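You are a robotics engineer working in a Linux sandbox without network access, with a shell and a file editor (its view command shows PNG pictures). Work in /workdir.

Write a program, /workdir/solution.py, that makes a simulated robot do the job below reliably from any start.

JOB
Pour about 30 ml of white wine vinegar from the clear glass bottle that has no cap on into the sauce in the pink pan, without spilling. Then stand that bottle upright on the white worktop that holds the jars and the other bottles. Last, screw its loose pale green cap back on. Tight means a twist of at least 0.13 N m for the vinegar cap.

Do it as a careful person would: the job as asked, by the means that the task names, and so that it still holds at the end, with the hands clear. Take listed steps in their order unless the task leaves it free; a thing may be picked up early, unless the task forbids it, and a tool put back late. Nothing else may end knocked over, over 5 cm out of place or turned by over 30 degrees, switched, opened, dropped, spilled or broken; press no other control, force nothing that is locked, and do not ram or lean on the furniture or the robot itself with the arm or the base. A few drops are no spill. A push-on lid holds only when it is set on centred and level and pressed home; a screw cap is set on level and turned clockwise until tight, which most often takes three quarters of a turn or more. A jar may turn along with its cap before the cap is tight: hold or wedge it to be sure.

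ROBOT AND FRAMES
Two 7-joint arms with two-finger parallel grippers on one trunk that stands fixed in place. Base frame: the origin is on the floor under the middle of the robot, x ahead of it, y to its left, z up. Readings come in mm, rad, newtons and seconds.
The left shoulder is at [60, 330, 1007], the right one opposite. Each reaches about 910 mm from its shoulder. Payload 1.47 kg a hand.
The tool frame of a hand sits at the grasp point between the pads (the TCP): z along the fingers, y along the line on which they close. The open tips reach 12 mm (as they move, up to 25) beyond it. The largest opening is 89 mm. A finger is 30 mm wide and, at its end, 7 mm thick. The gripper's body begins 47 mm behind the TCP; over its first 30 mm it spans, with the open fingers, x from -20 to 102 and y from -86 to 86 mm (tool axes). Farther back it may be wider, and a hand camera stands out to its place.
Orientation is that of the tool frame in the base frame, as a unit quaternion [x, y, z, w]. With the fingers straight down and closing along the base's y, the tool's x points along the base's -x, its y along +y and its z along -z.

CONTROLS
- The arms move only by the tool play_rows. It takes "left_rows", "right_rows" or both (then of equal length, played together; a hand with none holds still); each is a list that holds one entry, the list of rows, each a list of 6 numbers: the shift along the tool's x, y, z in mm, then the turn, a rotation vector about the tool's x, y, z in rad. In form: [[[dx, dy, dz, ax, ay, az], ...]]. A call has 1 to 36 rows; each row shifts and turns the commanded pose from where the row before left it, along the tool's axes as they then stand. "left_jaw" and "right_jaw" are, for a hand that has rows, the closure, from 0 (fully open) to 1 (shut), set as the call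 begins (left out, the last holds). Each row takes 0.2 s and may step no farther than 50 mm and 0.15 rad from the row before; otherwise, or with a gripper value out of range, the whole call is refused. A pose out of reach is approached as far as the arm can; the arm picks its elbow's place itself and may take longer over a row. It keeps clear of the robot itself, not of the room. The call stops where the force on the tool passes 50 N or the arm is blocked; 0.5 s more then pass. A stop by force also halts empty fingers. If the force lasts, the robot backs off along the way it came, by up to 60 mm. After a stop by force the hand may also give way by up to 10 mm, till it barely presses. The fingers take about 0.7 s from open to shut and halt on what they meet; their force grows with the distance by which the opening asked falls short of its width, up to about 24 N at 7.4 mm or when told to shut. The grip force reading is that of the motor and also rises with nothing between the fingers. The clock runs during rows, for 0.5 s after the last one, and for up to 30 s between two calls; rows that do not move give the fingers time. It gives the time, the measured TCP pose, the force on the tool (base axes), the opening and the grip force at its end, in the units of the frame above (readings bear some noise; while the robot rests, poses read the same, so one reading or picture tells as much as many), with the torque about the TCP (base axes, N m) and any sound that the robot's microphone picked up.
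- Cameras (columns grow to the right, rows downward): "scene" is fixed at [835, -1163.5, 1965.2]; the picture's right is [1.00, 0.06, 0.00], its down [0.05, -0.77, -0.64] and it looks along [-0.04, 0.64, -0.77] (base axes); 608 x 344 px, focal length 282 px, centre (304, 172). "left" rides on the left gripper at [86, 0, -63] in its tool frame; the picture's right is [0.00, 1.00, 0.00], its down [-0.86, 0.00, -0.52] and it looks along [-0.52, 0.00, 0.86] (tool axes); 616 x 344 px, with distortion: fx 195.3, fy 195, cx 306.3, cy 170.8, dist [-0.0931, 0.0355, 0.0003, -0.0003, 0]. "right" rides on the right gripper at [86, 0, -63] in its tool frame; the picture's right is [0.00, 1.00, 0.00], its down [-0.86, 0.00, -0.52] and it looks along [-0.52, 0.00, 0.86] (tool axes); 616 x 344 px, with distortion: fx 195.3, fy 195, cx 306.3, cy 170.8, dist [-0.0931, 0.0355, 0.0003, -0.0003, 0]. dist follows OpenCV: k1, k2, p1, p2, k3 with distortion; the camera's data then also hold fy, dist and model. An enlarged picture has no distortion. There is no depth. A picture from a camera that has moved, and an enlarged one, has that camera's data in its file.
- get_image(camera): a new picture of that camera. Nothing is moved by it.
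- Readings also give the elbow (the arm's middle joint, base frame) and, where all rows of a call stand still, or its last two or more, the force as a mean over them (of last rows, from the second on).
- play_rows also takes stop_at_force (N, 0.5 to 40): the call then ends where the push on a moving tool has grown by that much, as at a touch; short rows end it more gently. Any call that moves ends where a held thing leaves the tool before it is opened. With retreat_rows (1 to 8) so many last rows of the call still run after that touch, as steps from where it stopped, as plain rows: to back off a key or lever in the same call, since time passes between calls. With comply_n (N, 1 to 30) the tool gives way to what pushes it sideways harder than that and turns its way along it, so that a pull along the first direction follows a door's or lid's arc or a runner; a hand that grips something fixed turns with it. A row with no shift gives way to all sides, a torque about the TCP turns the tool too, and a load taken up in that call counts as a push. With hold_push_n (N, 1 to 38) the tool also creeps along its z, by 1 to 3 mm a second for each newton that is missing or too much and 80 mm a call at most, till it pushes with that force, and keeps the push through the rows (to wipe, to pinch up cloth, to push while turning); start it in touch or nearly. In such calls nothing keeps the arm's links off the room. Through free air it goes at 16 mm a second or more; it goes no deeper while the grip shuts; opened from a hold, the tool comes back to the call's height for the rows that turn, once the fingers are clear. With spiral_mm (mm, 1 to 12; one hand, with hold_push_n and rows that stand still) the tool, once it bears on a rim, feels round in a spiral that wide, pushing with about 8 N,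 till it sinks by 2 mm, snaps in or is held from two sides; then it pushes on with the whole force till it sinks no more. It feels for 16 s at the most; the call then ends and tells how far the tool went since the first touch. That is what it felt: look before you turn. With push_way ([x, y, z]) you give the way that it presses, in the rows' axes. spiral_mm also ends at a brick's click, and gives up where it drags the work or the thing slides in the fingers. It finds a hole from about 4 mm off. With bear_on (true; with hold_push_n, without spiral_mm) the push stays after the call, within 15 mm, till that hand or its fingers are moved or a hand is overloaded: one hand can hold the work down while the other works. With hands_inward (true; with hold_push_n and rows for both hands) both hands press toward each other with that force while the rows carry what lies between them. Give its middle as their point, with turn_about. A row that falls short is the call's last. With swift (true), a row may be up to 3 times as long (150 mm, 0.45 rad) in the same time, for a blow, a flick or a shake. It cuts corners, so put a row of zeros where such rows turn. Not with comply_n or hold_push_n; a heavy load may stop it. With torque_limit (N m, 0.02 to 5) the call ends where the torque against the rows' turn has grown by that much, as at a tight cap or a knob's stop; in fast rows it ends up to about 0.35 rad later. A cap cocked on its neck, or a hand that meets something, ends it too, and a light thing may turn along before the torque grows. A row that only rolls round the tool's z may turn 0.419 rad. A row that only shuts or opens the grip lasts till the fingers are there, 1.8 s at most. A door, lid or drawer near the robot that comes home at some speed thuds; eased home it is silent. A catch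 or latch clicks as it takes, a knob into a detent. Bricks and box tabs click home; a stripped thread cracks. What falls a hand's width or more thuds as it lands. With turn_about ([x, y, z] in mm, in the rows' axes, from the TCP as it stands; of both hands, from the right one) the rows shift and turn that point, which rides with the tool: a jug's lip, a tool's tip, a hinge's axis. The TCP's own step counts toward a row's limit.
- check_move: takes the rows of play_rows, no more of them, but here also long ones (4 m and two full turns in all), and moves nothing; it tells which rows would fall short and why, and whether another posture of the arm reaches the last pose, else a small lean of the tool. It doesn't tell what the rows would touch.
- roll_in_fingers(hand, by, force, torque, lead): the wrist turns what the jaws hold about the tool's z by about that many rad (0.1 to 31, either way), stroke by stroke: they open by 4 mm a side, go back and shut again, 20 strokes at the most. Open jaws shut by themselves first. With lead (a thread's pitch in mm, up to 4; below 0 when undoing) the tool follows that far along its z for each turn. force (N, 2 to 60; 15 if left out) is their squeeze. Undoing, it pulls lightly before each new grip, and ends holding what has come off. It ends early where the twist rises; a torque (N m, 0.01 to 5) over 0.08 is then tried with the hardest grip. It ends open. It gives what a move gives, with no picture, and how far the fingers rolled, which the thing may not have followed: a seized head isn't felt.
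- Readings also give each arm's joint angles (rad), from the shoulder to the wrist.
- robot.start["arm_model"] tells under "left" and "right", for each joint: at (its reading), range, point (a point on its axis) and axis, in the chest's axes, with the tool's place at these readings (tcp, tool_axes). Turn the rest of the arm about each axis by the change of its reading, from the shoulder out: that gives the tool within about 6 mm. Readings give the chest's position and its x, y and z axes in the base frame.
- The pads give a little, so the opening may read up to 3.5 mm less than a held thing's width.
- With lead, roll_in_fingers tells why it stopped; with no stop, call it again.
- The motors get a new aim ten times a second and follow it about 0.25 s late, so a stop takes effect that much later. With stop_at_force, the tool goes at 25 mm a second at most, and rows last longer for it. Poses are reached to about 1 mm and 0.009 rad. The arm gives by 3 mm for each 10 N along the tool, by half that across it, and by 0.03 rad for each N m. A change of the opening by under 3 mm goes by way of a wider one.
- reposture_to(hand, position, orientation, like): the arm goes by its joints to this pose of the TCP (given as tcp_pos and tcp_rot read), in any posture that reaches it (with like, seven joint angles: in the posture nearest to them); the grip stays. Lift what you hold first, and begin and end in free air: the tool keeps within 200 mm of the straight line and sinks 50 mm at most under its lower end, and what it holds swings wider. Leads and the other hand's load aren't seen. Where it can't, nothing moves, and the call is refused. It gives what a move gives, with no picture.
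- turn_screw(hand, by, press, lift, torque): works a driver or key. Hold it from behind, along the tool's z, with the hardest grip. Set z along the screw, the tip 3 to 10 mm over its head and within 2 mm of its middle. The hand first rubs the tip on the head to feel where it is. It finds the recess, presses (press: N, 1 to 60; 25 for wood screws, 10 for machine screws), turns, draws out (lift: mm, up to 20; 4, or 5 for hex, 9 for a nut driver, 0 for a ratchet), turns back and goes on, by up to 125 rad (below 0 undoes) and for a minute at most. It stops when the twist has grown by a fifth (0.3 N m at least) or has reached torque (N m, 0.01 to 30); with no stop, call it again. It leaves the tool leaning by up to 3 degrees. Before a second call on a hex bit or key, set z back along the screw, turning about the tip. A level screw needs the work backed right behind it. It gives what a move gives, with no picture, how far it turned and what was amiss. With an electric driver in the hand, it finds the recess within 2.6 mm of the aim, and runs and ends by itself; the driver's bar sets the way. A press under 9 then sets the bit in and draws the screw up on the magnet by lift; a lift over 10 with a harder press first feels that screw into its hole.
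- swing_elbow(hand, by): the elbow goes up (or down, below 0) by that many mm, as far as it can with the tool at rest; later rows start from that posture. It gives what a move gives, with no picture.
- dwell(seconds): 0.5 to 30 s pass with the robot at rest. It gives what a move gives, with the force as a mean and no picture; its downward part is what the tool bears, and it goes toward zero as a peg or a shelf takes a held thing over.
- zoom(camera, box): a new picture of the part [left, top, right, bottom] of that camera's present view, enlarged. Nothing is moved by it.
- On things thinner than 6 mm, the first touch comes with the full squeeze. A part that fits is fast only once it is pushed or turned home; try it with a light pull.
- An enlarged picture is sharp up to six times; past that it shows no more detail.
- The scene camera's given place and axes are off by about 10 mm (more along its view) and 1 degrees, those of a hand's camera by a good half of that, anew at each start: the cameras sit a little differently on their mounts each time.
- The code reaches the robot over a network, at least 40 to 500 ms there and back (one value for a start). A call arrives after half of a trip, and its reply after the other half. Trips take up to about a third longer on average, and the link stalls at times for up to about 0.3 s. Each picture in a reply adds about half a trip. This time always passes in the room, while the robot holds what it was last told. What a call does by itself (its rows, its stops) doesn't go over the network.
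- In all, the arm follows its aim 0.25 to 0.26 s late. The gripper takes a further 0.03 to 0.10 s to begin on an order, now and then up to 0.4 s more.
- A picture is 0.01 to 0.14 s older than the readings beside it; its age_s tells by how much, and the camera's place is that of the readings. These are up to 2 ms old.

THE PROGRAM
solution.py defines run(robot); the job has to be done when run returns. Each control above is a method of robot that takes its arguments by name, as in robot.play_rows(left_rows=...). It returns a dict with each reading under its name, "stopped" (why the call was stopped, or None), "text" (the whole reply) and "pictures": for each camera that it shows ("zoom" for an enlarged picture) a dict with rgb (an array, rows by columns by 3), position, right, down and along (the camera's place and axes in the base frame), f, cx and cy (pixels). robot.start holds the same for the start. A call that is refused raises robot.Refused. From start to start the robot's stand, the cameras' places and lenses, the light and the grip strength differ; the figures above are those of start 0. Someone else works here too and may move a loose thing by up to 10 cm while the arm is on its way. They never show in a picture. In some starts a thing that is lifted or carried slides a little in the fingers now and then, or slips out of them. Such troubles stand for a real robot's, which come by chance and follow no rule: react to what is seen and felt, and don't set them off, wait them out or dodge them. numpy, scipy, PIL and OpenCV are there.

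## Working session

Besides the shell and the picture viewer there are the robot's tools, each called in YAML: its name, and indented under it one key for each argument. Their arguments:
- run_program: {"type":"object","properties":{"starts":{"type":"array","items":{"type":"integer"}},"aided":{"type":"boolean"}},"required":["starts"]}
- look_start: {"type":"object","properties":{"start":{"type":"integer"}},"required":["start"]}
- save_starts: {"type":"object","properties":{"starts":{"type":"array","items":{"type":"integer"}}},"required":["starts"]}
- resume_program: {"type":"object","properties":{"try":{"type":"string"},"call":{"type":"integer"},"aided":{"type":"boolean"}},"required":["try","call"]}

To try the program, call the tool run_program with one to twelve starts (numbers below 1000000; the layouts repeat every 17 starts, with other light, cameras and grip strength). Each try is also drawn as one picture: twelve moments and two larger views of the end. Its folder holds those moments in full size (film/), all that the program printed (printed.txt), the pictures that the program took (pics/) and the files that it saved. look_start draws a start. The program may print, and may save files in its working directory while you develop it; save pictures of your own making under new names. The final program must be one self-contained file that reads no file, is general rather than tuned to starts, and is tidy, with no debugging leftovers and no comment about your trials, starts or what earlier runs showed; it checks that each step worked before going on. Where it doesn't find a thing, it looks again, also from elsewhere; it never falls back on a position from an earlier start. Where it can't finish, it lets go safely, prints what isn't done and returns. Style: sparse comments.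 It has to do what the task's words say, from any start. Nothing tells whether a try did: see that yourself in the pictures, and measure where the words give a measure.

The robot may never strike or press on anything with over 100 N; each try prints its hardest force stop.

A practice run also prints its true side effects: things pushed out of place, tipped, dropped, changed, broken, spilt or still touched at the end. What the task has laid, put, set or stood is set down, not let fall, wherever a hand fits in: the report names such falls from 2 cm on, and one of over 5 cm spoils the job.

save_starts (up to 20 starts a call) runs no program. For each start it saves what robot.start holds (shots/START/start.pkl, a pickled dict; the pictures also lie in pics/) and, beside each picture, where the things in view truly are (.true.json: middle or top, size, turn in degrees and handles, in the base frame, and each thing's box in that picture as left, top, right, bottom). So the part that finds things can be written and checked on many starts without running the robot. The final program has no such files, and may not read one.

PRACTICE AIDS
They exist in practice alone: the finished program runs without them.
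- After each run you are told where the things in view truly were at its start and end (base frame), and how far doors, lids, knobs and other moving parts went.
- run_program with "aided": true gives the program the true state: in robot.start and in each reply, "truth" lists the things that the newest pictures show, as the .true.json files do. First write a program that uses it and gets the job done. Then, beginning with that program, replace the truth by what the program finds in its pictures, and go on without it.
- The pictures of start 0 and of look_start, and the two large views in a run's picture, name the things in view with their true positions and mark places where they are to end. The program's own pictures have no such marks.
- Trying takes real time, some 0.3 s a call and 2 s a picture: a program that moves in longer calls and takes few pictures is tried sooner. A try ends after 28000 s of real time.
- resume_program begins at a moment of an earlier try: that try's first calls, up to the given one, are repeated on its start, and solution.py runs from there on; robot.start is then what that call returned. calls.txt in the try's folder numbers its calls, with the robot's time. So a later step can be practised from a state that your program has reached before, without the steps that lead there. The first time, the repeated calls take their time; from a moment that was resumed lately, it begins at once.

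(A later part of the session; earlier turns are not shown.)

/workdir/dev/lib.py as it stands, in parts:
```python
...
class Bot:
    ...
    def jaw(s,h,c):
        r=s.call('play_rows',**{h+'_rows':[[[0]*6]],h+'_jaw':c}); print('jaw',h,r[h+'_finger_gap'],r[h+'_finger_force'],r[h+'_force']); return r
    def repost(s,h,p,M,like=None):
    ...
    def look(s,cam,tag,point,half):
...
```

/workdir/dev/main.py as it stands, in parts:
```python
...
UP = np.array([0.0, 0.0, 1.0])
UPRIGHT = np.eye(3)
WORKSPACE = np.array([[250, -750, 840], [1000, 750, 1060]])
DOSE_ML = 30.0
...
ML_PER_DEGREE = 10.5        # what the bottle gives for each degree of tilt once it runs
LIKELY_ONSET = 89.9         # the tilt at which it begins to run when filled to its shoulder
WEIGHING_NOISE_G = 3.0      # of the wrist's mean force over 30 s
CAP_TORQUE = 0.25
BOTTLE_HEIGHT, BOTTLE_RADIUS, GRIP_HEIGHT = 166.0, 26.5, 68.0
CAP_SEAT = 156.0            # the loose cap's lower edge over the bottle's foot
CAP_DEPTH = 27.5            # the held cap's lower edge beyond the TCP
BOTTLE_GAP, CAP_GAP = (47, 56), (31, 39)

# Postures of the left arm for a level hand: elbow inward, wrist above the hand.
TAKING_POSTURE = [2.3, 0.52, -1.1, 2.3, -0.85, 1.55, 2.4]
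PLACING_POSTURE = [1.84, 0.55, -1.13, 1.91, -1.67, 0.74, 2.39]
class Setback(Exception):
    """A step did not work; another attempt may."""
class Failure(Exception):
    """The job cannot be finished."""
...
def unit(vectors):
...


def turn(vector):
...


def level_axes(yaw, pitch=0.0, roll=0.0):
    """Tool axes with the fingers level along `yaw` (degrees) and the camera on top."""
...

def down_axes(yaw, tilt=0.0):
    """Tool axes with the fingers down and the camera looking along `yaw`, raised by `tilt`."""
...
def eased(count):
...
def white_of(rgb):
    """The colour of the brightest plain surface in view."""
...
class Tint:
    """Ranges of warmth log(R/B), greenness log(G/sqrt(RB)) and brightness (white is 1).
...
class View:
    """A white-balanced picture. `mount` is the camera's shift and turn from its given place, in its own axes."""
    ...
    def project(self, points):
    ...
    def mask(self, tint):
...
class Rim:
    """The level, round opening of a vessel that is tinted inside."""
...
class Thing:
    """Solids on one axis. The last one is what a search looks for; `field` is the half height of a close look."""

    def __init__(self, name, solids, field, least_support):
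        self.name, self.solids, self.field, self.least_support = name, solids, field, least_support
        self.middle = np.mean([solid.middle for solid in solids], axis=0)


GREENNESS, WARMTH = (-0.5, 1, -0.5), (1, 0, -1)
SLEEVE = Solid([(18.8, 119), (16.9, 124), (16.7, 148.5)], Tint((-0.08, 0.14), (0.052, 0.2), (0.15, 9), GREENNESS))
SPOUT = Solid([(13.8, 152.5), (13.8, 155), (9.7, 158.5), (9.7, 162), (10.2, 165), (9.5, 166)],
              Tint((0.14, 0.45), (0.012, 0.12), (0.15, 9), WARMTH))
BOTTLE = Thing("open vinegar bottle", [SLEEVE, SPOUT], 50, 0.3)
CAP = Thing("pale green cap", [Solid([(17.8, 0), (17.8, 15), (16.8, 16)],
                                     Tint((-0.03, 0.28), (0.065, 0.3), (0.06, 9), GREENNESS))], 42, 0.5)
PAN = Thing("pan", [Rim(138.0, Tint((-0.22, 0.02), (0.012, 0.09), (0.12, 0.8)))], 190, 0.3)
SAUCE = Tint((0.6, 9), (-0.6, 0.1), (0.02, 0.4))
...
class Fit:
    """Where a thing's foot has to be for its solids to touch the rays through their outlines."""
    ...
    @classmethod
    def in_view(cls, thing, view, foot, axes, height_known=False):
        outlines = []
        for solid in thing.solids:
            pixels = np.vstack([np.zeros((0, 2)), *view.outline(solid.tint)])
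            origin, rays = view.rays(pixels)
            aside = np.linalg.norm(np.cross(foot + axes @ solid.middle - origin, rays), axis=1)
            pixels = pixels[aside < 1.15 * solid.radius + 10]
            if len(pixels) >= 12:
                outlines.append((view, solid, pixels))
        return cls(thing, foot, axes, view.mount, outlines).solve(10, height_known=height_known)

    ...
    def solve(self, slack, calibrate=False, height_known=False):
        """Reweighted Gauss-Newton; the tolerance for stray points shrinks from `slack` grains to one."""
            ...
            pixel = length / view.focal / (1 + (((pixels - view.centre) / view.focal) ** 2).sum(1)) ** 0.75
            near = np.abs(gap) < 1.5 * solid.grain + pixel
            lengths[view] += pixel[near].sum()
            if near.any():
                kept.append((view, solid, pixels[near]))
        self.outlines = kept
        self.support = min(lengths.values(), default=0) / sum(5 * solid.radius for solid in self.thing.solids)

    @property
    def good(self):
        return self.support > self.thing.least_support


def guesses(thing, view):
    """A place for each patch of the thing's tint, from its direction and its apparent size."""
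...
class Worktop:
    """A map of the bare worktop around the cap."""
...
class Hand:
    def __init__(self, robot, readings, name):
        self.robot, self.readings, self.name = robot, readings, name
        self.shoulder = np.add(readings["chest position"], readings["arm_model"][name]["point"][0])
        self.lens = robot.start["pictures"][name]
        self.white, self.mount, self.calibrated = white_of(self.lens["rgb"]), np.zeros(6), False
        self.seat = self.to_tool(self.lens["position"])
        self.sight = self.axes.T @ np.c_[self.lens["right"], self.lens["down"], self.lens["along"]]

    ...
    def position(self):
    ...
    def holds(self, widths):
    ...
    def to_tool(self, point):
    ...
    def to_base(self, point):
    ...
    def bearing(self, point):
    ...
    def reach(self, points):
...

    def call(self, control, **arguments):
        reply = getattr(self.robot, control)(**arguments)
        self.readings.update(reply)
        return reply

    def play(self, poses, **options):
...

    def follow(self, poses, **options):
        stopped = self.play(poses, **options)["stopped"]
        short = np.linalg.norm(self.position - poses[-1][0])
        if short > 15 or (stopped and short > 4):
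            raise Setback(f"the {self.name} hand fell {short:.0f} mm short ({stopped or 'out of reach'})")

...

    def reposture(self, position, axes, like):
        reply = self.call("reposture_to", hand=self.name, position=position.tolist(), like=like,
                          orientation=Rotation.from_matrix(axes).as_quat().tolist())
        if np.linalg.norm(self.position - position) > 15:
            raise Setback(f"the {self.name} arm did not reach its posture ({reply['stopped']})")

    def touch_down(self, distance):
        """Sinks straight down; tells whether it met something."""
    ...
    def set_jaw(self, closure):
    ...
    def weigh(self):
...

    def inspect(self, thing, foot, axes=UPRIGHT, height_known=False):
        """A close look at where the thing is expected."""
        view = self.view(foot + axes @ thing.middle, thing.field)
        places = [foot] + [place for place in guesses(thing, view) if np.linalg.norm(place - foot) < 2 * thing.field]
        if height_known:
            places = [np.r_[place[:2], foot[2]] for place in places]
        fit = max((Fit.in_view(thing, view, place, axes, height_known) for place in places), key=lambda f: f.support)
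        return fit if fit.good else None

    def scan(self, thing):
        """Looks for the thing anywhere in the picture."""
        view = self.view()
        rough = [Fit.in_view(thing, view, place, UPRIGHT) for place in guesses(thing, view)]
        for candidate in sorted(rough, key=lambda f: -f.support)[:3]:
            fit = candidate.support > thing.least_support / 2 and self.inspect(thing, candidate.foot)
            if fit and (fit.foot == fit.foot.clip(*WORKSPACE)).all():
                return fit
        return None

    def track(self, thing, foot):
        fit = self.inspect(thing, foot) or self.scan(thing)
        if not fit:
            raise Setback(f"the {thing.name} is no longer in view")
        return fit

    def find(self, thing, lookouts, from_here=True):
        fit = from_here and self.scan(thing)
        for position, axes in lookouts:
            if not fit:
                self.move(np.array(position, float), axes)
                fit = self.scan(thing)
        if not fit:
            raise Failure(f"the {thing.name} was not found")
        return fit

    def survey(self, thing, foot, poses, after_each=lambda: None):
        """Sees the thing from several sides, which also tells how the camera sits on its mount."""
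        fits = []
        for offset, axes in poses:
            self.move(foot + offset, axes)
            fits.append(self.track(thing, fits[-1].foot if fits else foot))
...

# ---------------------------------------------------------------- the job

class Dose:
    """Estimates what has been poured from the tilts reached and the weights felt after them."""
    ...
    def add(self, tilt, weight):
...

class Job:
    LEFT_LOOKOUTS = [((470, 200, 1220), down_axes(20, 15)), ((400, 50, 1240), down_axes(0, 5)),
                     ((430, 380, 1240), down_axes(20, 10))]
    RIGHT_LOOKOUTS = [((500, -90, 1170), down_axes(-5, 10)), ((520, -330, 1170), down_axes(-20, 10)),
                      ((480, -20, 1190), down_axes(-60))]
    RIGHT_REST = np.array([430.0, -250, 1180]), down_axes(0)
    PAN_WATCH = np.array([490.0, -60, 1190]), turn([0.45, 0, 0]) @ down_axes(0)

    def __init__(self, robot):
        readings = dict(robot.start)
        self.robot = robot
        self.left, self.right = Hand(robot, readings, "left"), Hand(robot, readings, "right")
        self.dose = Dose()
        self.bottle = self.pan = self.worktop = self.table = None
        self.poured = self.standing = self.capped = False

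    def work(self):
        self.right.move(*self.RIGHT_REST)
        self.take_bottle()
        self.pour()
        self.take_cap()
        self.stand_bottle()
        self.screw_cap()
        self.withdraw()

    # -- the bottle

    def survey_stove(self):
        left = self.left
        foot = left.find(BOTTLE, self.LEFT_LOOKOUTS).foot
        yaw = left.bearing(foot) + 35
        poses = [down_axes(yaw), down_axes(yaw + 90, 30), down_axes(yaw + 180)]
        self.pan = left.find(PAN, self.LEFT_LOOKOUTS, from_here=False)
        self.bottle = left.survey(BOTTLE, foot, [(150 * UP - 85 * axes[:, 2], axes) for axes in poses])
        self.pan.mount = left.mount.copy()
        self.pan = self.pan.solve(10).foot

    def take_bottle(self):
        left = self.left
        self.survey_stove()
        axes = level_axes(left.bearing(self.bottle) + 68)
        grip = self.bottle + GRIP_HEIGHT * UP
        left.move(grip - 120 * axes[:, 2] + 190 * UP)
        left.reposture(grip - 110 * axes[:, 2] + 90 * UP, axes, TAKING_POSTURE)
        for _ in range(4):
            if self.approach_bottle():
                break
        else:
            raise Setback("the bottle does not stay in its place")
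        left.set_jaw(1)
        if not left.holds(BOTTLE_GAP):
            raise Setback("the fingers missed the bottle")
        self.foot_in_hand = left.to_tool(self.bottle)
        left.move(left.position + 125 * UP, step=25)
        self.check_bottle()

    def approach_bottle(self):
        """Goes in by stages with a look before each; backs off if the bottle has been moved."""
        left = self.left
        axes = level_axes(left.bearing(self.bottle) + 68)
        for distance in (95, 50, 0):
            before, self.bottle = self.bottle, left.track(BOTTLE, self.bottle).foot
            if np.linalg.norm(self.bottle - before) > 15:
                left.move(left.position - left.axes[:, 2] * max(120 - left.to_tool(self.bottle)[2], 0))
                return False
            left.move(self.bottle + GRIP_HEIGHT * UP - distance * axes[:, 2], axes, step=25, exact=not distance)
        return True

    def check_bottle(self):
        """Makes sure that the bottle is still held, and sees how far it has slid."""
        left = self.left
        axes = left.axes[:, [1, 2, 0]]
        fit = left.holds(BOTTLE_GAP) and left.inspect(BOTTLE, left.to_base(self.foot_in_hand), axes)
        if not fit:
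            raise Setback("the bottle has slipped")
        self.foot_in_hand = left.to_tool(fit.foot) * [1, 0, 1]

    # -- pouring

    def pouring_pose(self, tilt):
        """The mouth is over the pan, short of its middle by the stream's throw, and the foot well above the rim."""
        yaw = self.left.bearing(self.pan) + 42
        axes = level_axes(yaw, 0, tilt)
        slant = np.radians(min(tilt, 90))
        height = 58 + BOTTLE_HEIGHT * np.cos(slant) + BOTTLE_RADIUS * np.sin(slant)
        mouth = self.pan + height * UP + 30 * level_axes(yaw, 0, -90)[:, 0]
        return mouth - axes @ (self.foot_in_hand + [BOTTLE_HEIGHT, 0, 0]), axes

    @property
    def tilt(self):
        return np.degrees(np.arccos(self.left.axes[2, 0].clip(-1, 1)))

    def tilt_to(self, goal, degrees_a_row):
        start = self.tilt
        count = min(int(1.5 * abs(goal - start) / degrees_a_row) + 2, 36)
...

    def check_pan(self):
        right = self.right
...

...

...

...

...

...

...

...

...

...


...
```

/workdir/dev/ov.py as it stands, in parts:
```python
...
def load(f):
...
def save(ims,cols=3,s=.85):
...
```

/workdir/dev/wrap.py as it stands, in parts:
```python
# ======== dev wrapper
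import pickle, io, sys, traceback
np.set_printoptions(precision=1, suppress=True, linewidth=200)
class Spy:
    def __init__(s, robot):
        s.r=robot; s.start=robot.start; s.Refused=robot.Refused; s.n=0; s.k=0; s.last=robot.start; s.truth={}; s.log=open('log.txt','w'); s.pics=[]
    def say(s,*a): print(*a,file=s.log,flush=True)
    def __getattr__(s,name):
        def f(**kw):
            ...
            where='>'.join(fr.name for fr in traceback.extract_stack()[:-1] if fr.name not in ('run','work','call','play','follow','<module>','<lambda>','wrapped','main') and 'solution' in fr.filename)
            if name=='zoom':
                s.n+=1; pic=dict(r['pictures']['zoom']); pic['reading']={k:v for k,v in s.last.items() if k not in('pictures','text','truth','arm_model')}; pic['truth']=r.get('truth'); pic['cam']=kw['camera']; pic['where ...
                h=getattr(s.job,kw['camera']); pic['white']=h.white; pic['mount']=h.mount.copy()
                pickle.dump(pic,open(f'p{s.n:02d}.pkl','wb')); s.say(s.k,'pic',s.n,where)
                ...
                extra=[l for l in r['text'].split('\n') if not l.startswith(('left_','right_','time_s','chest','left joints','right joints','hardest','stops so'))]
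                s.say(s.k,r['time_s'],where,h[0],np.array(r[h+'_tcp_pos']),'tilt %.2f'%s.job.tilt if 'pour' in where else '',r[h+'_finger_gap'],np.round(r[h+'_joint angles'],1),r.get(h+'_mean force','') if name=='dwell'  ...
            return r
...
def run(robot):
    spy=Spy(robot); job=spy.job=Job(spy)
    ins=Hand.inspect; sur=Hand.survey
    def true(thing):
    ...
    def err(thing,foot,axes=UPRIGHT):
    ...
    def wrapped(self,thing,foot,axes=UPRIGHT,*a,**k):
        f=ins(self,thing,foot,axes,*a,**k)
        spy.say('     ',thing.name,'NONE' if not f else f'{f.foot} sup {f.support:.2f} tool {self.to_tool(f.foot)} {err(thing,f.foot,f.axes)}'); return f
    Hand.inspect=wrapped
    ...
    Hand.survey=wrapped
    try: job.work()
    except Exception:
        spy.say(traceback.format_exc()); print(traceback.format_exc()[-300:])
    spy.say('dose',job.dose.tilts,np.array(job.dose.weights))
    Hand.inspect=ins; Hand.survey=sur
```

View /workdir/pics/m.png

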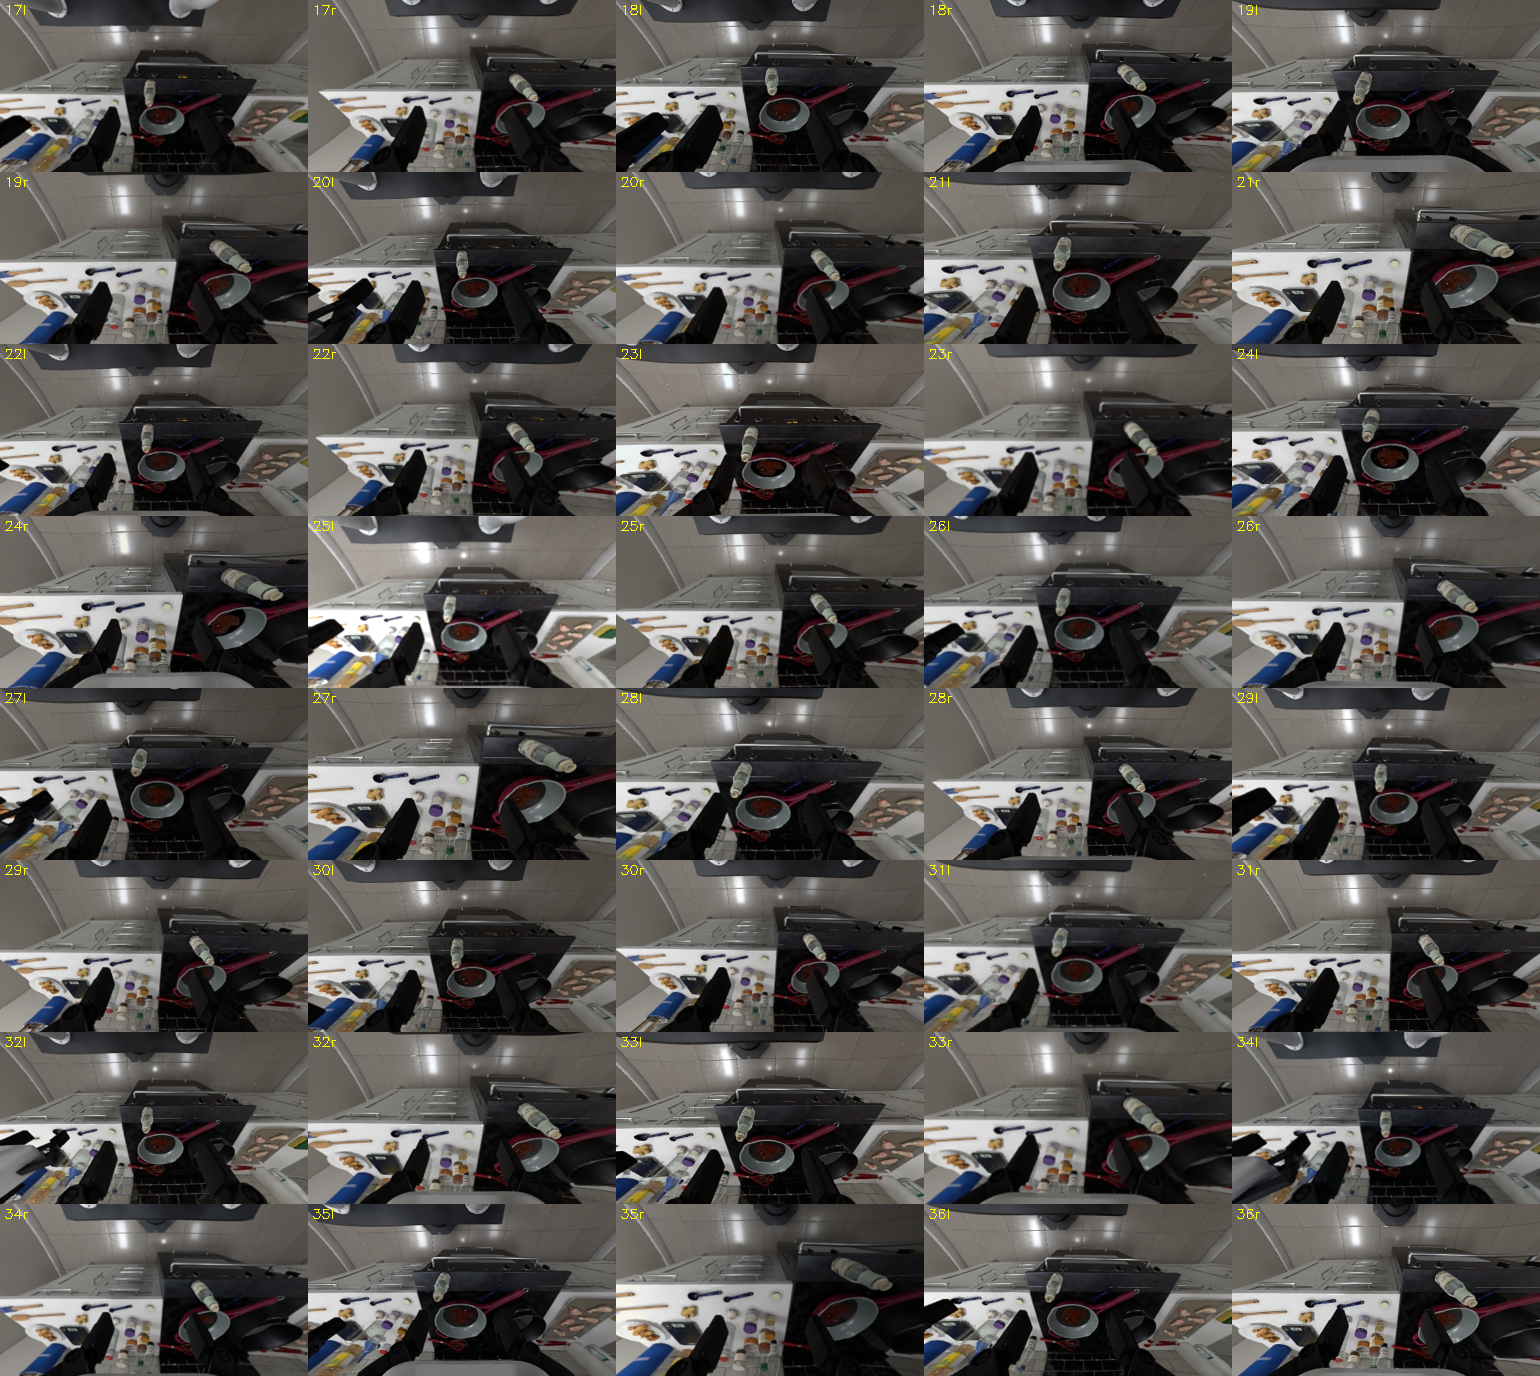

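```bash
cd /workdir; cp dev/main.py dev/main_v1.py; python3 - <<'EOF'
s=open('dev/main.py').read()
def rep(a,b,n=1):
    global s
    assert s.count(a)==n,(a,s.count(a))
    s=s.replace(a,b)

rep('''BOTTLE_GAP, CAP_GAP = (47, 56), (31, 39)
''','''BODY_GAP, BODY_OR_NECK_GAP, CAP_GAP = (47, 56), (15, 60), (31, 39)
PAN_RADIUS = 138.0
ATTEMPTS = 10
''')
rep('''    """Solids on one axis. The last one is what a search looks for; `field` is the half height of a close look."""

    def __init__(self, name, solids, field, least_support):
        self.name, self.solids, self.field, self.least_support = name, solids, field, least_support
        self.middle = np.mean([solid.middle for solid in solids], axis=0)
''','''    """Solids on one axis. The last one is what a search looks for; `field` is the half height of a close look."""

    def __init__(self, name, solids, field, least_support, confirm=lambda view, foot: True):
        self.name, self.solids, self.field = name, solids, field
        self.least_support, self.confirm = least_support, confirm
        self.middle = np.mean([solid.middle for solid in solids], axis=0)


def holds_sauce(view, rim):
    bottom = rim + np.mgrid[-70:71:10, -70:71:10, -60:-59].reshape(3, -1).T
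    columns, rows = view.project(bottom).clip(0, view.size - 1).astype(int).T
    return view.mask(SAUCE)[rows, columns].mean() > 0.05
''')
rep('''BOTTLE = Thing("open vinegar bottle", [SLEEVE, SPOUT], 50, 0.3)''','''BOTTLE = Thing("open vinegar bottle", [SLEEVE, SPOUT], 50, 0.34)''')
rep('''PAN = Thing("pan", [Rim(138.0, Tint((-0.22, 0.02), (0.012, 0.09), (0.12, 0.8)))], 190, 0.3)''',
'''PAN = Thing("pan", [Rim(PAN_RADIUS, Tint((-0.22, 0.02), (0.012, 0.09), (0.12, 0.9)))], 190, 0.3, holds_sauce)''')
rep('''    def in_view(cls, thing, view, foot, axes, height_known=False):''','''    def in_view(cls, thing, view, foot, axes, slack=10, height_known=False):''')
rep('''.solve(10, height_known=height_known)''','''.solve(slack, height_known=height_known)''')
rep('''
    @property
    def good(self):
        return self.support > self.thing.least_support
''','')
rep('''self.white, self.mount, self.calibrated = white_of(self.lens["rgb"]), np.zeros(6), False''','''self.white, self.mount = white_of(self.lens["rgb"]), np.zeros(6)''')
rep('''    def call(self, control, **arguments):''','''    def reachable(self, position, axes):
        """The position, drawn toward the shoulder as far as the arm's length requires."""
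        wrist = position - 247 * axes[:, 2] - self.shoulder
        farthest = np.sqrt(max(632 ** 2 - wrist[2] ** 2, 0)) + 76
        return position - max(np.linalg.norm(wrist[:2]) - farthest, 0) * unit(wrist * [1, 1, 0])

    def call(self, control, **arguments):''')
a=s.index('    def follow(self'); b=s.index('    def reposture(self')
s=s[:a]+'''    def follow(self, poses, tolerance=15):
        stopped = self.play(poses)["stopped"]
        short = np.linalg.norm(self.position - poses[-1][0])
        if short > tolerance or (stopped and short > 4):
            raise Setback(f"the {self.name} hand fell {short:.0f} mm short ({stopped or 'out of reach'})")

    def move(self, position, axes=None, step=40.0, tolerance=15, exact=False):
        """A straight, eased move of at most `step` mm a row."""
        start, start_axes = self.position, self.axes
        axes = start_axes if axes is None else axes
        rotation = Rotation.from_matrix(axes @ start_axes.T).as_rotvec()
        count = 1.5 * max(np.linalg.norm(position - start) / step, np.linalg.norm(rotation) / 0.14)
        self.follow([(start + part * (position - start), turn(part * rotation) @ start_axes)
                     for part in eased(min(int(count) + 1, 36))], tolerance)
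        if exact and np.linalg.norm(self.position - position) > 1.2:
            self.move(position, axes)

    def go_and_look(self, position, axes):
        self.move(self.reachable(np.array(position, float), axes), axes, tolerance=80)

'''+s[b:]
a=s.index('    def inspect(self'); b=s.index('# ---------------------------------------------------------------- the job')
s=s[:a]+'''    def inspect(self, thing, foot, axes=UPRIGHT, height_known=False):
        """A close look at where the thing is expected."""
        view = self.view(foot + axes @ thing.middle, thing.field)
        places = [foot] + [place for place in guesses(thing, view) if np.linalg.norm(place - foot) < 2 * thing.field]
        if height_known:
            places = [np.r_[place[:2], foot[2]] for place in places]
        fits = [Fit.in_view(thing, view, place, axes, slack, height_known) for place in places[:4] for slack in (3, 10)]
        fit = max(fits, key=lambda f: f.support)
        return fit if fit.support > thing.least_support and thing.confirm(view, fit.foot) else None

    def scan(self, thing):
        """Looks for the thing anywhere in the picture."""
        view = self.view()
        rough = [Fit.in_view(thing, view, place, UPRIGHT) for place in guesses(thing, view)]
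        for candidate in sorted(rough, key=lambda f: -f.support)[:3]:
            fit = candidate.support > thing.least_support / 2 and self.inspect(thing, candidate.foot)
            if fit and (fit.foot == fit.foot.clip(*WORKSPACE)).all():
                return fit
        return None

    def track(self, thing, foot):
        fit = self.inspect(thing, foot) or self.scan(thing)
        if not fit:
            raise Setback(f"the {thing.name} is no longer in view")
        return fit

    def find(self, thing, lookouts):
        for pose in lookouts:
            self.go_and_look(*pose)
            fit = self.scan(thing)
            if fit:
                return fit
        raise Failure(f"the {thing.name} was not found")

    def survey(self, thing, foot, poses, after_each=lambda: None):
        """Sees the thing from several sides, which also tells how the camera sits on its mount.

        The first and last pose face the same way, so their views agree unless it was moved in between."""
        fits = []
        for offset, axes in poses:
            self.go_and_look(foot + offset, axes)
            fits.append(self.track(thing, fits[-1].foot if fits else foot))
            if np.linalg.norm(fits[-1].foot - foot) > 50:
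                raise Setback(f"the {thing.name} has been moved")
            after_each()
        joint = Fit.joint(fits)
        drift = np.linalg.norm((fits[0].foot - fits[-1].foot)[:2])
        if drift > 7 or joint.support < 0.6 * min(fit.support for fit in fits):
            raise Setback(f"the views of the {thing.name} disagree")
        self.mount[:] = joint.mount
        return joint.foot


'''+s[b:]
a=s.index('class Job:')
s=s[:a]+'''class Job:
    STOVE_LOOKOUTS = [((400, 200, 1230), down_axes(10, 10)), ((480, 220, 1220), down_axes(20, 15)),
                      ((400, 50, 1240), down_axes(0, 5)), ((430, 380, 1240), down_axes(20, 10))]
    PAN_LOOKOUTS = [((490, -60, 1190), turn([0.45, 0, 0]) @ down_axes(0)),
                    ((570, -80, 1180), turn([0.7, 0, 0]) @ down_axes(0))]
    WORKTOP_LOOKOUTS = [((500, -90, 1170), down_axes(-5, 10)), ((520, -330, 1170), down_axes(-20, 10)),
                        ((480, -20, 1190), down_axes(-60)), ((560, -200, 1150), down_axes(-130))]
    RIGHT_REST = np.array([430.0, -250, 1180]), down_axes(0)
    PLACING_YAW = 5

    def __init__(self, robot):
        readings = dict(robot.start)
        self.setbacks = Setback, robot.Refused
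        self.left, self.right = Hand(robot, readings, "left"), Hand(robot, readings, "right")
        self.dose = Dose()
        self.pan = self.worktop = None
        self.bottle, self.on_worktop = None, False      # where its foot last stood
        self.foot_in_hand, self.cap_in_hand = np.array([-GRIP_HEIGHT, 0, 0]), CAP_DEPTH * UP
        self.poured = self.standing = self.capped = False

    def run(self):
        for _ in range(ATTEMPTS):
            try:
                self.work()
                break
            except self.setbacks as setback:
                print("Setback:", setback)
            except Failure as failure:
                print("Giving up:", failure)
                break
        for let_go in (self.raise_right_hand, self.release_bottle, self.put_cap_down):
            try:
                let_go()
            except self.setbacks as setback:
                print("While letting go:", setback)
        steps = {"pouring the vinegar": self.poured, "standing the bottle on the worktop": self.standing,
                 "screwing the cap on": self.capped}
        missing = [step for step, done in steps.items() if not done]
        print("Not done: " + ", ".join(missing) if missing else "Done.")

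    def work(self):
        """Does what is left of the job, from whatever state a setback has left."""
        self.raise_right_hand()
        if not self.poured:
            self.lift_bottle()
            self.pour()
        if not self.right.holds(CAP_GAP):
            self.lift_bottle()
            self.left.move(*self.pouring_pose(0), step=30)
            self.take_cap()
        if not (self.standing and self.left.holds(BODY_GAP)):
            self.lift_bottle()
            self.stand_bottle()
        self.screw_cap()

    # -- taking the bottle and letting it go

    def survey_stove(self):
        """Finds the pan and the bottle from above, then brings the left hand level in front of the bottle."""
        left = self.left
        foot = left.find(BOTTLE, self.STOVE_LOOKOUTS).foot
        pan = left.scan(PAN) or left.find(PAN, self.STOVE_LOOKOUTS[::-1])
        yaw = left.bearing(foot) + 35
        poses = [down_axes(yaw + 170), down_axes(yaw), down_axes(yaw + 85, 30), down_axes(yaw + 170)]
        left.go_and_look(foot + 235 * UP, down_axes(yaw + 85))
        self.bottle = left.survey(BOTTLE, foot, [(150 * UP - 85 * axes[:, 2], axes) for axes in poses])
        pan.mount = left.mount.copy()
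        self.pan = pan.solve(10).foot
        axes = level_axes(self.taking_yaw())
        grip = self.bottle + GRIP_HEIGHT * UP
        left.move(grip - 120 * axes[:, 2] + 190 * UP)
        left.reposture(grip - 110 * axes[:, 2] + 90 * UP, axes, TAKING_POSTURE)

    def taking_yaw(self):
        """From the robot's side, but turned toward the pan if a fingertip would meet its wall."""
        if self.on_worktop:
            return self.PLACING_YAW

        def clearance(yaw):
            tips = self.bottle + [[0, -55, 25], [0, 55, 25]] @ level_axes(yaw).T
            return min(*np.linalg.norm((tips - self.pan)[:, :2], axis=1), PAN_RADIUS + 30)

        return max(self.left.bearing(self.bottle) + np.arange(68, 30, -6), key=clearance)

    def grip_bottle(self):
        """Goes in by stages, with a look after each."""
        left = self.left
        if left.axes[2, 2] < -0.7:
            self.survey_stove()
        yaw = self.taking_yaw()
        behind = self.bottle + 170 * UP - 150 * level_axes(yaw)[:, 2]
        fit = left.inspect(BOTTLE, self.bottle) or left.scan(BOTTLE)
        self.bottle = (fit or left.find(BOTTLE, [(behind, level_axes(yaw + aside)) for aside in (0, -25, 25)])).foot
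        self.back_off()
        axes = level_axes(self.taking_yaw())
        for distance in (95, 50, 0):
            left.move(self.bottle + GRIP_HEIGHT * UP - distance * axes[:, 2], axes, step=25, exact=not distance)
            before, self.bottle = self.bottle, left.track(BOTTLE, self.bottle).foot
            if np.linalg.norm(self.bottle - before) > 13:
                raise Setback("the bottle has been moved")
        left.set_jaw(1)
        if not left.holds(BODY_GAP):
            raise Setback("the fingers missed the bottle")
        self.foot_in_hand = left.to_tool(self.bottle) * [1, 0, 1]

    def back_off(self):
        left = self.left
        distance = min(95 - left.to_tool(self.bottle)[2], 120)
        if distance > 5:
            left.move(left.position - distance * left.axes[:, 2], step=25)

    def bottle_sits_well(self):
        """Sees where the bottle is in the hand by now; a little sliding is allowed for."""
        left = self.left
        fit = left.holds(BODY_GAP) and left.inspect(BOTTLE, left.to_base(self.foot_in_hand), left.axes[:, [1, 2, 0]])
        if not fit:
            return False
        self.foot_in_hand = left.to_tool(fit.foot) * [1, 0, 1]
        return abs(self.foot_in_hand[0] + GRIP_HEIGHT) < 14 and abs(self.foot_in_hand[2]) < 15

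    def check_bottle(self):
        if not self.bottle_sits_well():
            raise Setback("the bottle has slipped")

    def lift_bottle(self):
        """Ends with the bottle well held, upright and high enough to pass over the pan and the jars."""
        left = self.left
        self.turn_upright()
        if not self.bottle_sits_well():
            self.release_bottle()
            self.grip_bottle()
        rise = self.bottle[2] + 125 - left.to_base(self.foot_in_hand)[2]
        if rise > 15:
            self.standing = False
            left.move(left.position + rise * UP, step=25)
            self.check_bottle()

    def release_bottle(self):
        """Sets the bottle down where it last stood, however it hangs in the fingers, and backs off."""
        left = self.left
        if left.axes[2, 2] < -0.7:
            return
        self.turn_upright()
        if left.holds(BODY_OR_NECK_GAP) and not self.standing:
            if np.linalg.norm((self.bottle - left.position)[:2]) > 25:
                height = self.bottle[2] + 125 + (90 if left.holds(BODY_GAP) else BOTTLE_HEIGHT)
                left.move(np.r_[left.position[:2], height], step=20)
                left.move(np.r_[self.bottle[:2], height], level_axes(self.taking_yaw()), step=20)
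            if not left.touch_down(left.position[2] - self.bottle[2] - GRIP_HEIGHT + 15):
                raise Setback("nothing took the bottle's weight")
        if left.gap < 80:
            left.set_jaw(0)
        self.back_off()

    # -- pouring

    def pouring_pose(self, tilt):
        """The mouth is over the pan, short of its middle by the stream's throw, and the foot well above the rim."""
        yaw = self.left.bearing(self.pan) + 42
        axes = level_axes(yaw, 0, tilt)
        slant = np.radians(min(tilt, 90))
        height = 58 + BOTTLE_HEIGHT * np.cos(slant) + BOTTLE_RADIUS * np.sin(slant)
        mouth = self.pan + height * UP + 30 * level_axes(yaw, 0, -90)[:, 0]
        return mouth - axes @ (self.foot_in_hand + [BOTTLE_HEIGHT, 0, 0]), axes

    @property
    def tilt(self):
        return np.degrees(np.arccos(self.left.axes[2, 0].clip(-1, 1)))

    def tilt_to(self, goal, degrees_a_row):
        start = self.tilt
        count = min(int(1.5 * abs(goal - start) / degrees_a_row) + 2, 36)
        self.left.follow([self.pouring_pose(start + part * (goal - start)) for part in eased(count)])

    def creep_to(self, goal):
        """The wrist moves in steps of half a degree; this ends on the one nearest to the goal."""
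        if goal - self.tilt > 0.8:
            self.tilt_to(goal - 0.6, 1.2)
        for _ in range(10):
            if self.tilt < goal - 0.25:
                self.tilt_to(self.tilt + 0.2, 1.2)

    def turn_upright(self):
        if self.pan is not None and abs(self.left.axes[2, 1]) > 0.2:
            self.tilt_to(0, 6)

    def check_pan(self):
        """The right camera is not calibrated yet, so only a clear shift of the pan is taken up."""
        right = self.right
        right.go_and_look(*self.PAN_LOOKOUTS[0])
        fit = right.inspect(PAN, self.pan, height_known=True) or right.find(PAN, self.PAN_LOOKOUTS[::-1])
        if np.linalg.norm((fit.foot - self.pan)[:2]) > 30:
            self.pan[:2] = fit.foot[:2]
            self.left.move(*self.pouring_pose(0), step=30)

    def pour(self):
        left, dose = self.left, self.dose
        left.move(*self.pouring_pose(0), step=30)
        self.check_pan()
        self.check_bottle()
        self.tilt_to(78, 6)
        self.check_bottle()
        while len(dose.weights) < 2:
            dose.add(self.tilt, left.weigh())
        self.check_bottle()
        for amount in [0.6 * DOSE_ML] + [DOSE_ML] * 5:
            self.creep_to(min(dose.onset + amount / ML_PER_DEGREE, max(self.tilt, LIKELY_ONSET) + 3))
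            dose.add(self.tilt, left.weigh())
            if not left.holds(BODY_GAP):
                raise Setback("the bottle has slipped")
            self.poured = dose.poured > DOSE_ML - 3
            if self.poured:
                break
        print(f"Poured about {dose.poured:.0f} ml.")
        if not self.poured:
            raise Failure("the bottle gives too little")
        self.turn_upright()

    # -- taking the cap and letting it go

    def take_cap(self):
        right = self.right
        foot = (right.scan(CAP) or right.find(CAP, self.WORKTOP_LOOKOUTS)).foot
        yaw = right.bearing(foot) - 28
        axes, aslant = down_axes(yaw), down_axes(yaw, 30)
        poses = [(140 * UP, axes), (150 * UP, down_axes(yaw - 170)), (150 * UP, down_axes(yaw - 85)),
                 (20 * UP - 120 * aslant[:, 2], aslant), (110 * UP, axes)]
        views = []
        foot = right.survey(CAP, foot, poses, lambda: views.append(right.view()) if len(views) < 3 else None)
        right.set_jaw(0.42)
        right.move(foot + 48 * UP, axes, step=20)
        before, foot = foot, right.track(CAP, foot).foot
        if np.linalg.norm(foot - before) > 8:
            raise Setback("the cap has been moved")
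        right.move(np.r_[foot[:2], before[2] + 33], axes, step=10, exact=True)
        if not right.touch_down(22) or abs(right.position[2] - before[2] - 22) > 6:
            raise Setback("the fingers did not come down beside the cap")
        right.move(right.position + 5 * UP)
        right.set_jaw(1)
        if not right.holds(CAP_GAP):
            raise Setback("the fingers missed the cap")
        self.cap_in_hand = CAP_DEPTH * UP
        foot = right.to_base(self.cap_in_hand)
        self.worktop = Worktop(views, foot)
        right.move(right.reachable(right.position + 190 * UP, axes), step=30)
        self.check_cap()

    def check_cap(self):
        right = self.right
        fit = right.holds(CAP_GAP) and right.inspect(CAP, right.to_base(self.cap_in_hand), right.axes * [1, -1, -1])
        if not fit:
            raise Setback("the cap has slipped")
        self.cap_in_hand = right.to_tool(fit.foot) * [1, 0, 1]

    def raise_right_hand(self):
        """Up above the jars and the bottle; an empty hand also opens and gets out of the way."""
        right = self.right
        loaded = right.holds(CAP_GAP)
        if not loaded and right.gap < 50:
            right.set_jaw(0.42)
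        if right.position[2] < 1115:
            right.move(right.reachable(np.r_[right.position[:2], 1125], right.axes), step=20)
        if not loaded:
            if right.gap < 80:
                right.set_jaw(0)
            right.move(right.position, down_axes(right.bearing(right.position) - 75), tolerance=80)
            right.move(*self.RIGHT_REST)

    def put_cap_down(self):
        right = self.right
        if not right.holds(CAP_GAP):
            return
        spot = self.worktop.spot(24, lambda points: (right.reach(points) - 590).clip(0)
                                 + 5 * (140 - np.linalg.norm(points - self.bottle, axis=1)).clip(0))
        axes = down_axes(right.bearing(spot) - 28)
        right.move(np.r_[spot[:2], right.position[2]], axes, step=25)
        right.touch_down(right.position[2] - spot[2] - 15)
        right.set_jaw(0.42)
        self.raise_right_hand()

    # -- standing the bottle and closing it

    def capping_axes(self, spot):
        return down_axes(self.right.bearing(spot) - 115)

    def stand_bottle(self):
        left, right = self.left, self.right
        spot = self.worktop.spot(36, lambda points: 3 * (right.reach(points) - 585).clip(0)
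                                 + (left.reach(points) - 720).clip(0))
        if spot is None:
            raise Failure("there is no room on the worktop")
        right.move(spot + [-5, -190, 215], self.capping_axes(spot), step=35)
        self.check_cap()
        axes = level_axes(self.PLACING_YAW)
        above = spot - axes @ self.foot_in_hand + 130 * UP
        if np.linalg.norm(above - left.position) > 40:
            left.move(above + [-40, 130, 10], level_axes(15), step=30)
            self.check_bottle()
            left.reposture(above, axes, PLACING_POSTURE)
        self.bottle, self.on_worktop = spot, True
        self.check_bottle()
        left.move(spot - axes @ self.foot_in_hand + 25 * UP, axes, step=20, exact=True)
        self.check_bottle()
        if not left.touch_down(40) or abs(left.to_base(self.foot_in_hand)[2] - spot[2]) > 8:
            raise Setback("the bottle did not come down on the worktop")
        height = left.to_base(self.foot_in_hand)[2]

        # Let go once, so that the bottle settles flat, and take it again to hold it against the twist.
        left.set_jaw(0.25)
        self.bottle = np.r_[left.track(BOTTLE, left.to_base(self.foot_in_hand)).foot[:2], height]
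        self.standing = True
        self.foot_in_hand = np.array([-GRIP_HEIGHT, 0, 0])
        left.move(left.to_base((left.to_tool(self.bottle) - self.foot_in_hand) * [1, 0, 1]), axes, step=10)
        left.set_jaw(1)
        self.check_bottle()

    def seat_cap(self):
        """Sets the cap over the spout and lets it settle there."""
        right = self.right
        axes = self.capping_axes(self.bottle)
        hover = (BOTTLE_HEIGHT + 16 + self.cap_in_hand[2]) * UP
        right.move(self.bottle + hover - 35 * axes[:, 0], axes, step=30)
        fit = right.inspect(BOTTLE, self.bottle)
        if not fit:
            raise Setback("the bottle's neck is not in view")
        self.bottle[:2] = fit.foot[:2]
        right.move(self.bottle + hover, axes, step=15)
        self.check_cap()
        right.move(self.bottle + (BOTTLE_HEIGHT + 5) * UP - axes @ self.cap_in_hand, axes, step=10, exact=True)
        if not right.touch_down(24) or right.to_base(self.cap_in_hand)[2] - self.bottle[2] > CAP_SEAT + 5:
            raise Setback("the cap did not go over the spout")
        right.set_jaw(0.5)

    def screw_cap(self):
        right = self.right
        self.seat_cap()
        grip = self.bottle + (CAP_SEAT + CAP_DEPTH) * UP
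        right.move(grip, self.capping_axes(self.bottle), exact=True)
        for _ in range(3):
            stopped = right.call("roll_in_fingers", hand="right", by=12, force=15, torque=CAP_TORQUE, lead=3)["stopped"]
            if stopped:
                break
        right.move(grip + 30 * UP, step=15)
        fit = right.inspect(CAP, self.bottle + (CAP_SEAT - 3) * UP)
        self.capped = bool(fit) and "torque" in (stopped or "") and fit.foot[2] - self.bottle[2] < CAP_SEAT + 1
        if not self.capped:
            if fit:
                right.move(fit.foot + CAP_DEPTH * UP, self.capping_axes(self.bottle), step=10, exact=True)
                right.call("roll_in_fingers", hand="right", by=-15, force=24, lead=-3)
                self.cap_in_hand = CAP_DEPTH * UP
            raise Setback("the cap did not come tight")


def run(robot):
    Job(robot).run()
'''
open('dev/main.py','w').write(s)

w=open('dev/wrap.py').read()
w=w.replace("try: job.work()","try: job.run()")
w=w.replace("""        f=ins(self,thing,foot,axes,*a,**k)
""","""        spy.ask=(thing.name,np.array(foot),np.array(axes),a,k); t0=time.process_time()
        f=ins(self,thing,foot,axes,*a,**k); spy.ask=None
""").replace("""{err(thing,f.foot,f.axes)}'); return f""","""{err(thing,f.foot,f.axes)} {time.process_time()-t0:.1f}s'); return f""")
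w=w.replace("import pickle, io, sys, traceback","import pickle, io, sys, traceback, time, builtins\nFAST=False")
w=w.replace("pic['where']=where","pic['where']=where; pic['ask']=s.ask").replace("s.pics=[]","s.ask=None")
w=w.replace("""            s.k+=1
""","""            s.k+=1
            if name=='dwell' and FAST: kw['seconds']=1
""")
w=w.replace("    ins=Hand.inspect;","""    global print, WEIGHING_NOISE_G
    def print(*a,**k):
        builtins.print(*a,**k)
        if 'file' not in k: spy.say('#####',*a)
    if FAST: WEIGHING_NOISE_G=100
    ins=Hand.inspect;""")
w=w.replace("r[h+'_finger_gap'],","r[h+'_finger_gap'],r[h+'_finger_force'],")
w=w.replace("""            if name=='zoom':""","""            if name=='zoom':
                for t in r.get('truth') or []:
                    if 'centre' in t and t['name'] in ('vinegar bottle','vinegar cap') and t.get('tilt',0)>2: s.say('      TILT',t['name'],t['centre'],t['tilt'])""")
w=w.replace("""'tilt %.2f'%s.job.tilt if""","""'tilt %.2f'%np.degrees(np.arccos(np.clip(Rotation.from_quat(r['left_tcp_rot']).as_matrix()[2,0],-1,1))) if""")
w=w.replace("extra or '')","[e[:110] for e in extra] or '')")
w=w.replace("    spy.say('dose'","    if job.worktop: np.save('room.npy',np.c_[job.worktop.points,job.worktop.room].astype(np.float32))\n    spy.say('dose'")
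open('dev/wrap.py','w').write(w)
EOF
cat > dev/mk.sh <<'EOF'
#!/bin/bash
# mk.sh [fast]
cd /workdir; cat dev/main.py dev/wrap.py > solution.py
[ "$1" = fast ] && sed -i 's/^FAST=False/FAST=True/' solution.py
python3 -c "import ast;ast.parse(open('solution.py').read())"; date
EOF
chmod +x dev/mk.sh; python3 -m pyflakes dev/main.py 2>&1 | head; cat dev/wrap.py | head -40
cat > dev/t4.py <<'EOF'
import sys,pickle,json; sys.path.insert(0,'/workdir/dev')
from main import *
np.set_printoptions(precision=1,suppress=True,linewidth=200)
for s in range(37):
    S=pickle.load(open(f'/workdir/shots/{s}/start.pkl','rb')); p=S['pictures']['left']
    T={t['name']:t for t in (lambda j:j if isinstance(j,list) else j['things'])(json.load(open(f'/workdir/shots/{s}/pics/000_left.true.json')))}
    K=np.array([[p['f'],0,p['cx']],[0,p['fy'],p['cy']],[0,0,1]]); q=dict(p); q['rgb']=cv2.undistort(p['rgb'],K,np.array(p['dist']))
    v=View(q,white_of(p['rgb']),np.zeros(6)); rim=np.array(T['saute pan']['centre'])-[-68,73,-36]
    F=sorted([Fit.in_view(PAN,v,g,UPRIGHT) for g in guesses(PAN,v)],key=lambda f:-f.support)
    def share(rim):
        bottom = rim + np.mgrid[-70:71:10, -70:71:10, -60:-59].reshape(3, -1).T
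        c,r=v.project(bottom).clip(0,v.size-1).astype(int).T; return round(float(v.mask(SAUCE)[r,c].mean()),2)
    print(s,share(rim),[(round(float(f.support),2),(f.foot-rim).round().tolist(),share(f.foot)) for f in F[:3]])
EOF
python3 dev/t4.py
```

```text
python3.13: No module named pyflakes
# ======== dev wrapper
import pickle, io, sys, traceback, time, builtins
FAST=False
np.set_printoptions(precision=1, suppress=True, linewidth=200)
class Spy:
    def __init__(s, robot):
        s.r=robot; s.start=robot.start; s.Refused=robot.Refused; s.n=0; s.k=0; s.last=robot.start; s.truth={}; s.log=open('log.txt','w'); s.ask=None
    def say(s,*a): print(*a,file=s.log,flush=True)
    def __getattr__(s,name):
        def f(**kw):
            s.k+=1
            if name=='dwell' and FAST: kw['seconds']=1
            r=getattr(s.r,name)(**kw)
            if 'left_tcp_pos' in r: s.last=r
            for t in r.get('truth') or []:
                if 'centre' in t: s.truth[t['name']]=t
            where='>'.join(fr.name for fr in traceback.extract_stack()[:-1] if fr.name not in ('run','work','call','play','follow','<module>','<lambda>','wrapped','main') and 'solution' in fr.filename)
            if name=='zoom':
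                for t in r.get('truth') or []:
                    if 'centre' in t and t['name'] in ('vinegar bottle','vinegar cap') and t.get('tilt',0)>2: s.say('      TILT',t['name'],t['centre'],t['tilt'])
                s.n+=1; pic=dict(r['pictures']['zoom']); pic['reading']={k:v for k,v in s.last.items() if k not in('pictures','text','truth','arm_model')}; pic['truth']=r.get('truth'); pic['cam']=kw['camera']; pic['where']=where; pic['ask']=s.ask
                h=getattr(s.job,kw['camera']); pic['white']=h.white; pic['mount']=h.mount.copy()
                pickle.dump(pic,open(f'p{s.n:02d}.pkl','wb')); s.say(s.k,'pic',s.n,where)
            else:
                h=kw.get('hand') or ('right' if 'right_rows' in kw else 'left')
                extra=[l for l in r['text'].split('\n') if not l.startswith(('left_','right_','time_s','chest','left joints','right joints','hardest','stops so'))]
                s.say(s.k,r['time_s'],where,h[0],np.array(r[h+'_tcp_pos']),'tilt %.2f'%np.degrees(np.arccos(np.clip(Rotation.from_quat(r['left_tcp_rot']).as_matrix()[2,0],-1,1))) if 'pour' in where else '',r[h+'_finger_gap'],r[h+'_finger_force'],np.round(r[h+'_joint angles'],1),r.get(h+'_mean force','') if name=='dwell' else '',[e[:110] for e in extra] or '')
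            return r
        return f
def run(robot):
    spy=Spy(robot); job=spy.job=Job(spy)
    global print, WEIGHING_NOISE_G
    def print(*a,**k):
        builtins.print(*a,**k)
        if 'file' not in k: spy.say('#####',*a)
    if FAST: WEIGHING_NOISE_G=100
    ins=Hand.inspect; sur=Hand.survey
    def true(thing):
0 0.52 [(0.7, [-8.0, -5.0, 1.0], 0.48)]
1 0.52 [(0.77, [-11.0, -3.0, -14.0], 0.54)]
2 0.48 [(0.95, [-16.0, -0.0, 3.0], 0.48)]
3 0.55 [(0.78, [-17.0, -5.0, -5.0], 0.56)]
4 0.54 [(0.71, [-9.0, 3.0, 2.0], 0.52)]
5 0.66 [(0.74, [-7.0, -4.0, 6.0], 0.63)]
6 0.56 [(0.73, [-22.0, 5.0, 8.0], 0.55)]
7 0.52 [(0.85, [-3.0, -1.0, -7.0], 0.52)]
8 0.54 [(0.67, [-12.0, -17.0, -6.0], 0.53)]
9 0.51 [(0.7, [-12.0, 9.0, -4.0], 0.52)]
10 0.51 [(0.83, [-8.0, 6.0, 0.0], 0.51)]
11 0.56 [(0.73, [-14.0, -5.0, -7.0], 0.56)]
12 0.56 [(0.73, [-12.0, 0.0, 1.0], 0.54)]
13 0.47 [(0.72, [-2.0, -2.0, -16.0], 0.51)]
14 0.52 [(0.73, [-11.0, 1.0, -7.0], 0.52)]
15 0.54 [(0.83, [-4.0, -2.0, -6.0], 0.56)]
16 0.54 [(0.75, [-13.0, -4.0, -2.0], 0.52)]
17 0.5 [(0.71, [-17.0, 0.0, -3.0], 0.5)]
18 0.57 [(0.76, [-20.0, -2.0, 8.0], 0.53)]
19 0.5 [(0.71, [-13.0, -2.0, -10.0], 0.53)]
20 0.51 [(0.71, [-14.0, 8.0, 6.0], 0.52)]
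21 0.57 [(0.78, [-9.0, -2.0, 10.0], 0.55)]
22 0.52 [(0.69, [-3.0, -1.0, -5.0], 0.53)]
23 0.64 [(0.66, [-2.0, -2.0, -7.0], 0.65)]
24 0.65 [(0.73, [-11.0, -2.0, 3.0], 0.63)]
25 0.56 [(0.74, [-15.0, 1.0, 4.0], 0.54)]
26 0.54 [(0.75, [-13.0, -4.0, 5.0], 0.51)]
27 0.6 [(0.79, [-16.0, 2.0, 8.0], 0.58)]
28 0.52 [(0.7, [-14.0, -11.0, -3.0], 0.53)]
29 0.59 [(0.72, [-12.0, -10.0, 15.0], 0.55)]
30 0.55 [(0.69, [-10.0, -2.0, -2.0], 0.55)]
31 0.55 [(0.85, [-8.0, -10.0, -3.0], 0.54)]
32 0.55 [(0.74, [-17.0, -2.0, 3.0], 0.53)]
33 0.57 [(0.69, [-4.0, -6.0, 8.0], 0.56)]
34 0.48 [(0.67, [-16.0, 8.0, 6.0], 0.47), (0.17, [127.0, -555.0, -27.0], 0.0)]
35 0.48 [(0.72, [-2.0, 4.0, -11.0], 0.5)]
36 0.54 [(0.73, [-11.0, -15.0, -2.0], 0.55)]
```

```bash
cd /workdir; python3 - <<'EOF'
s=open('dev/main.py').read()
def rep(a,b,n=1):
    global s
    assert s.count(a)==n,(a,s.count(a))
    s=s.replace(a,b)
rep("mean() > 0.05","mean() > 0.1")
rep("if drift > 7 or","if drift > 5 or")
rep('''            right.move(right.position, down_axes(right.bearing(right.position) - 75), tolerance=80)
''','''            if right.axes[0, 0] > 0:        # a wrist turned far round has to go back the way it came
                right.go_and_look(right.position, down_axes(-80))
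''')
open('dev/main.py','w').write(s)
EOF
dev/mk.sh fast
```

```text
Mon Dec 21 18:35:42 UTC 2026
```

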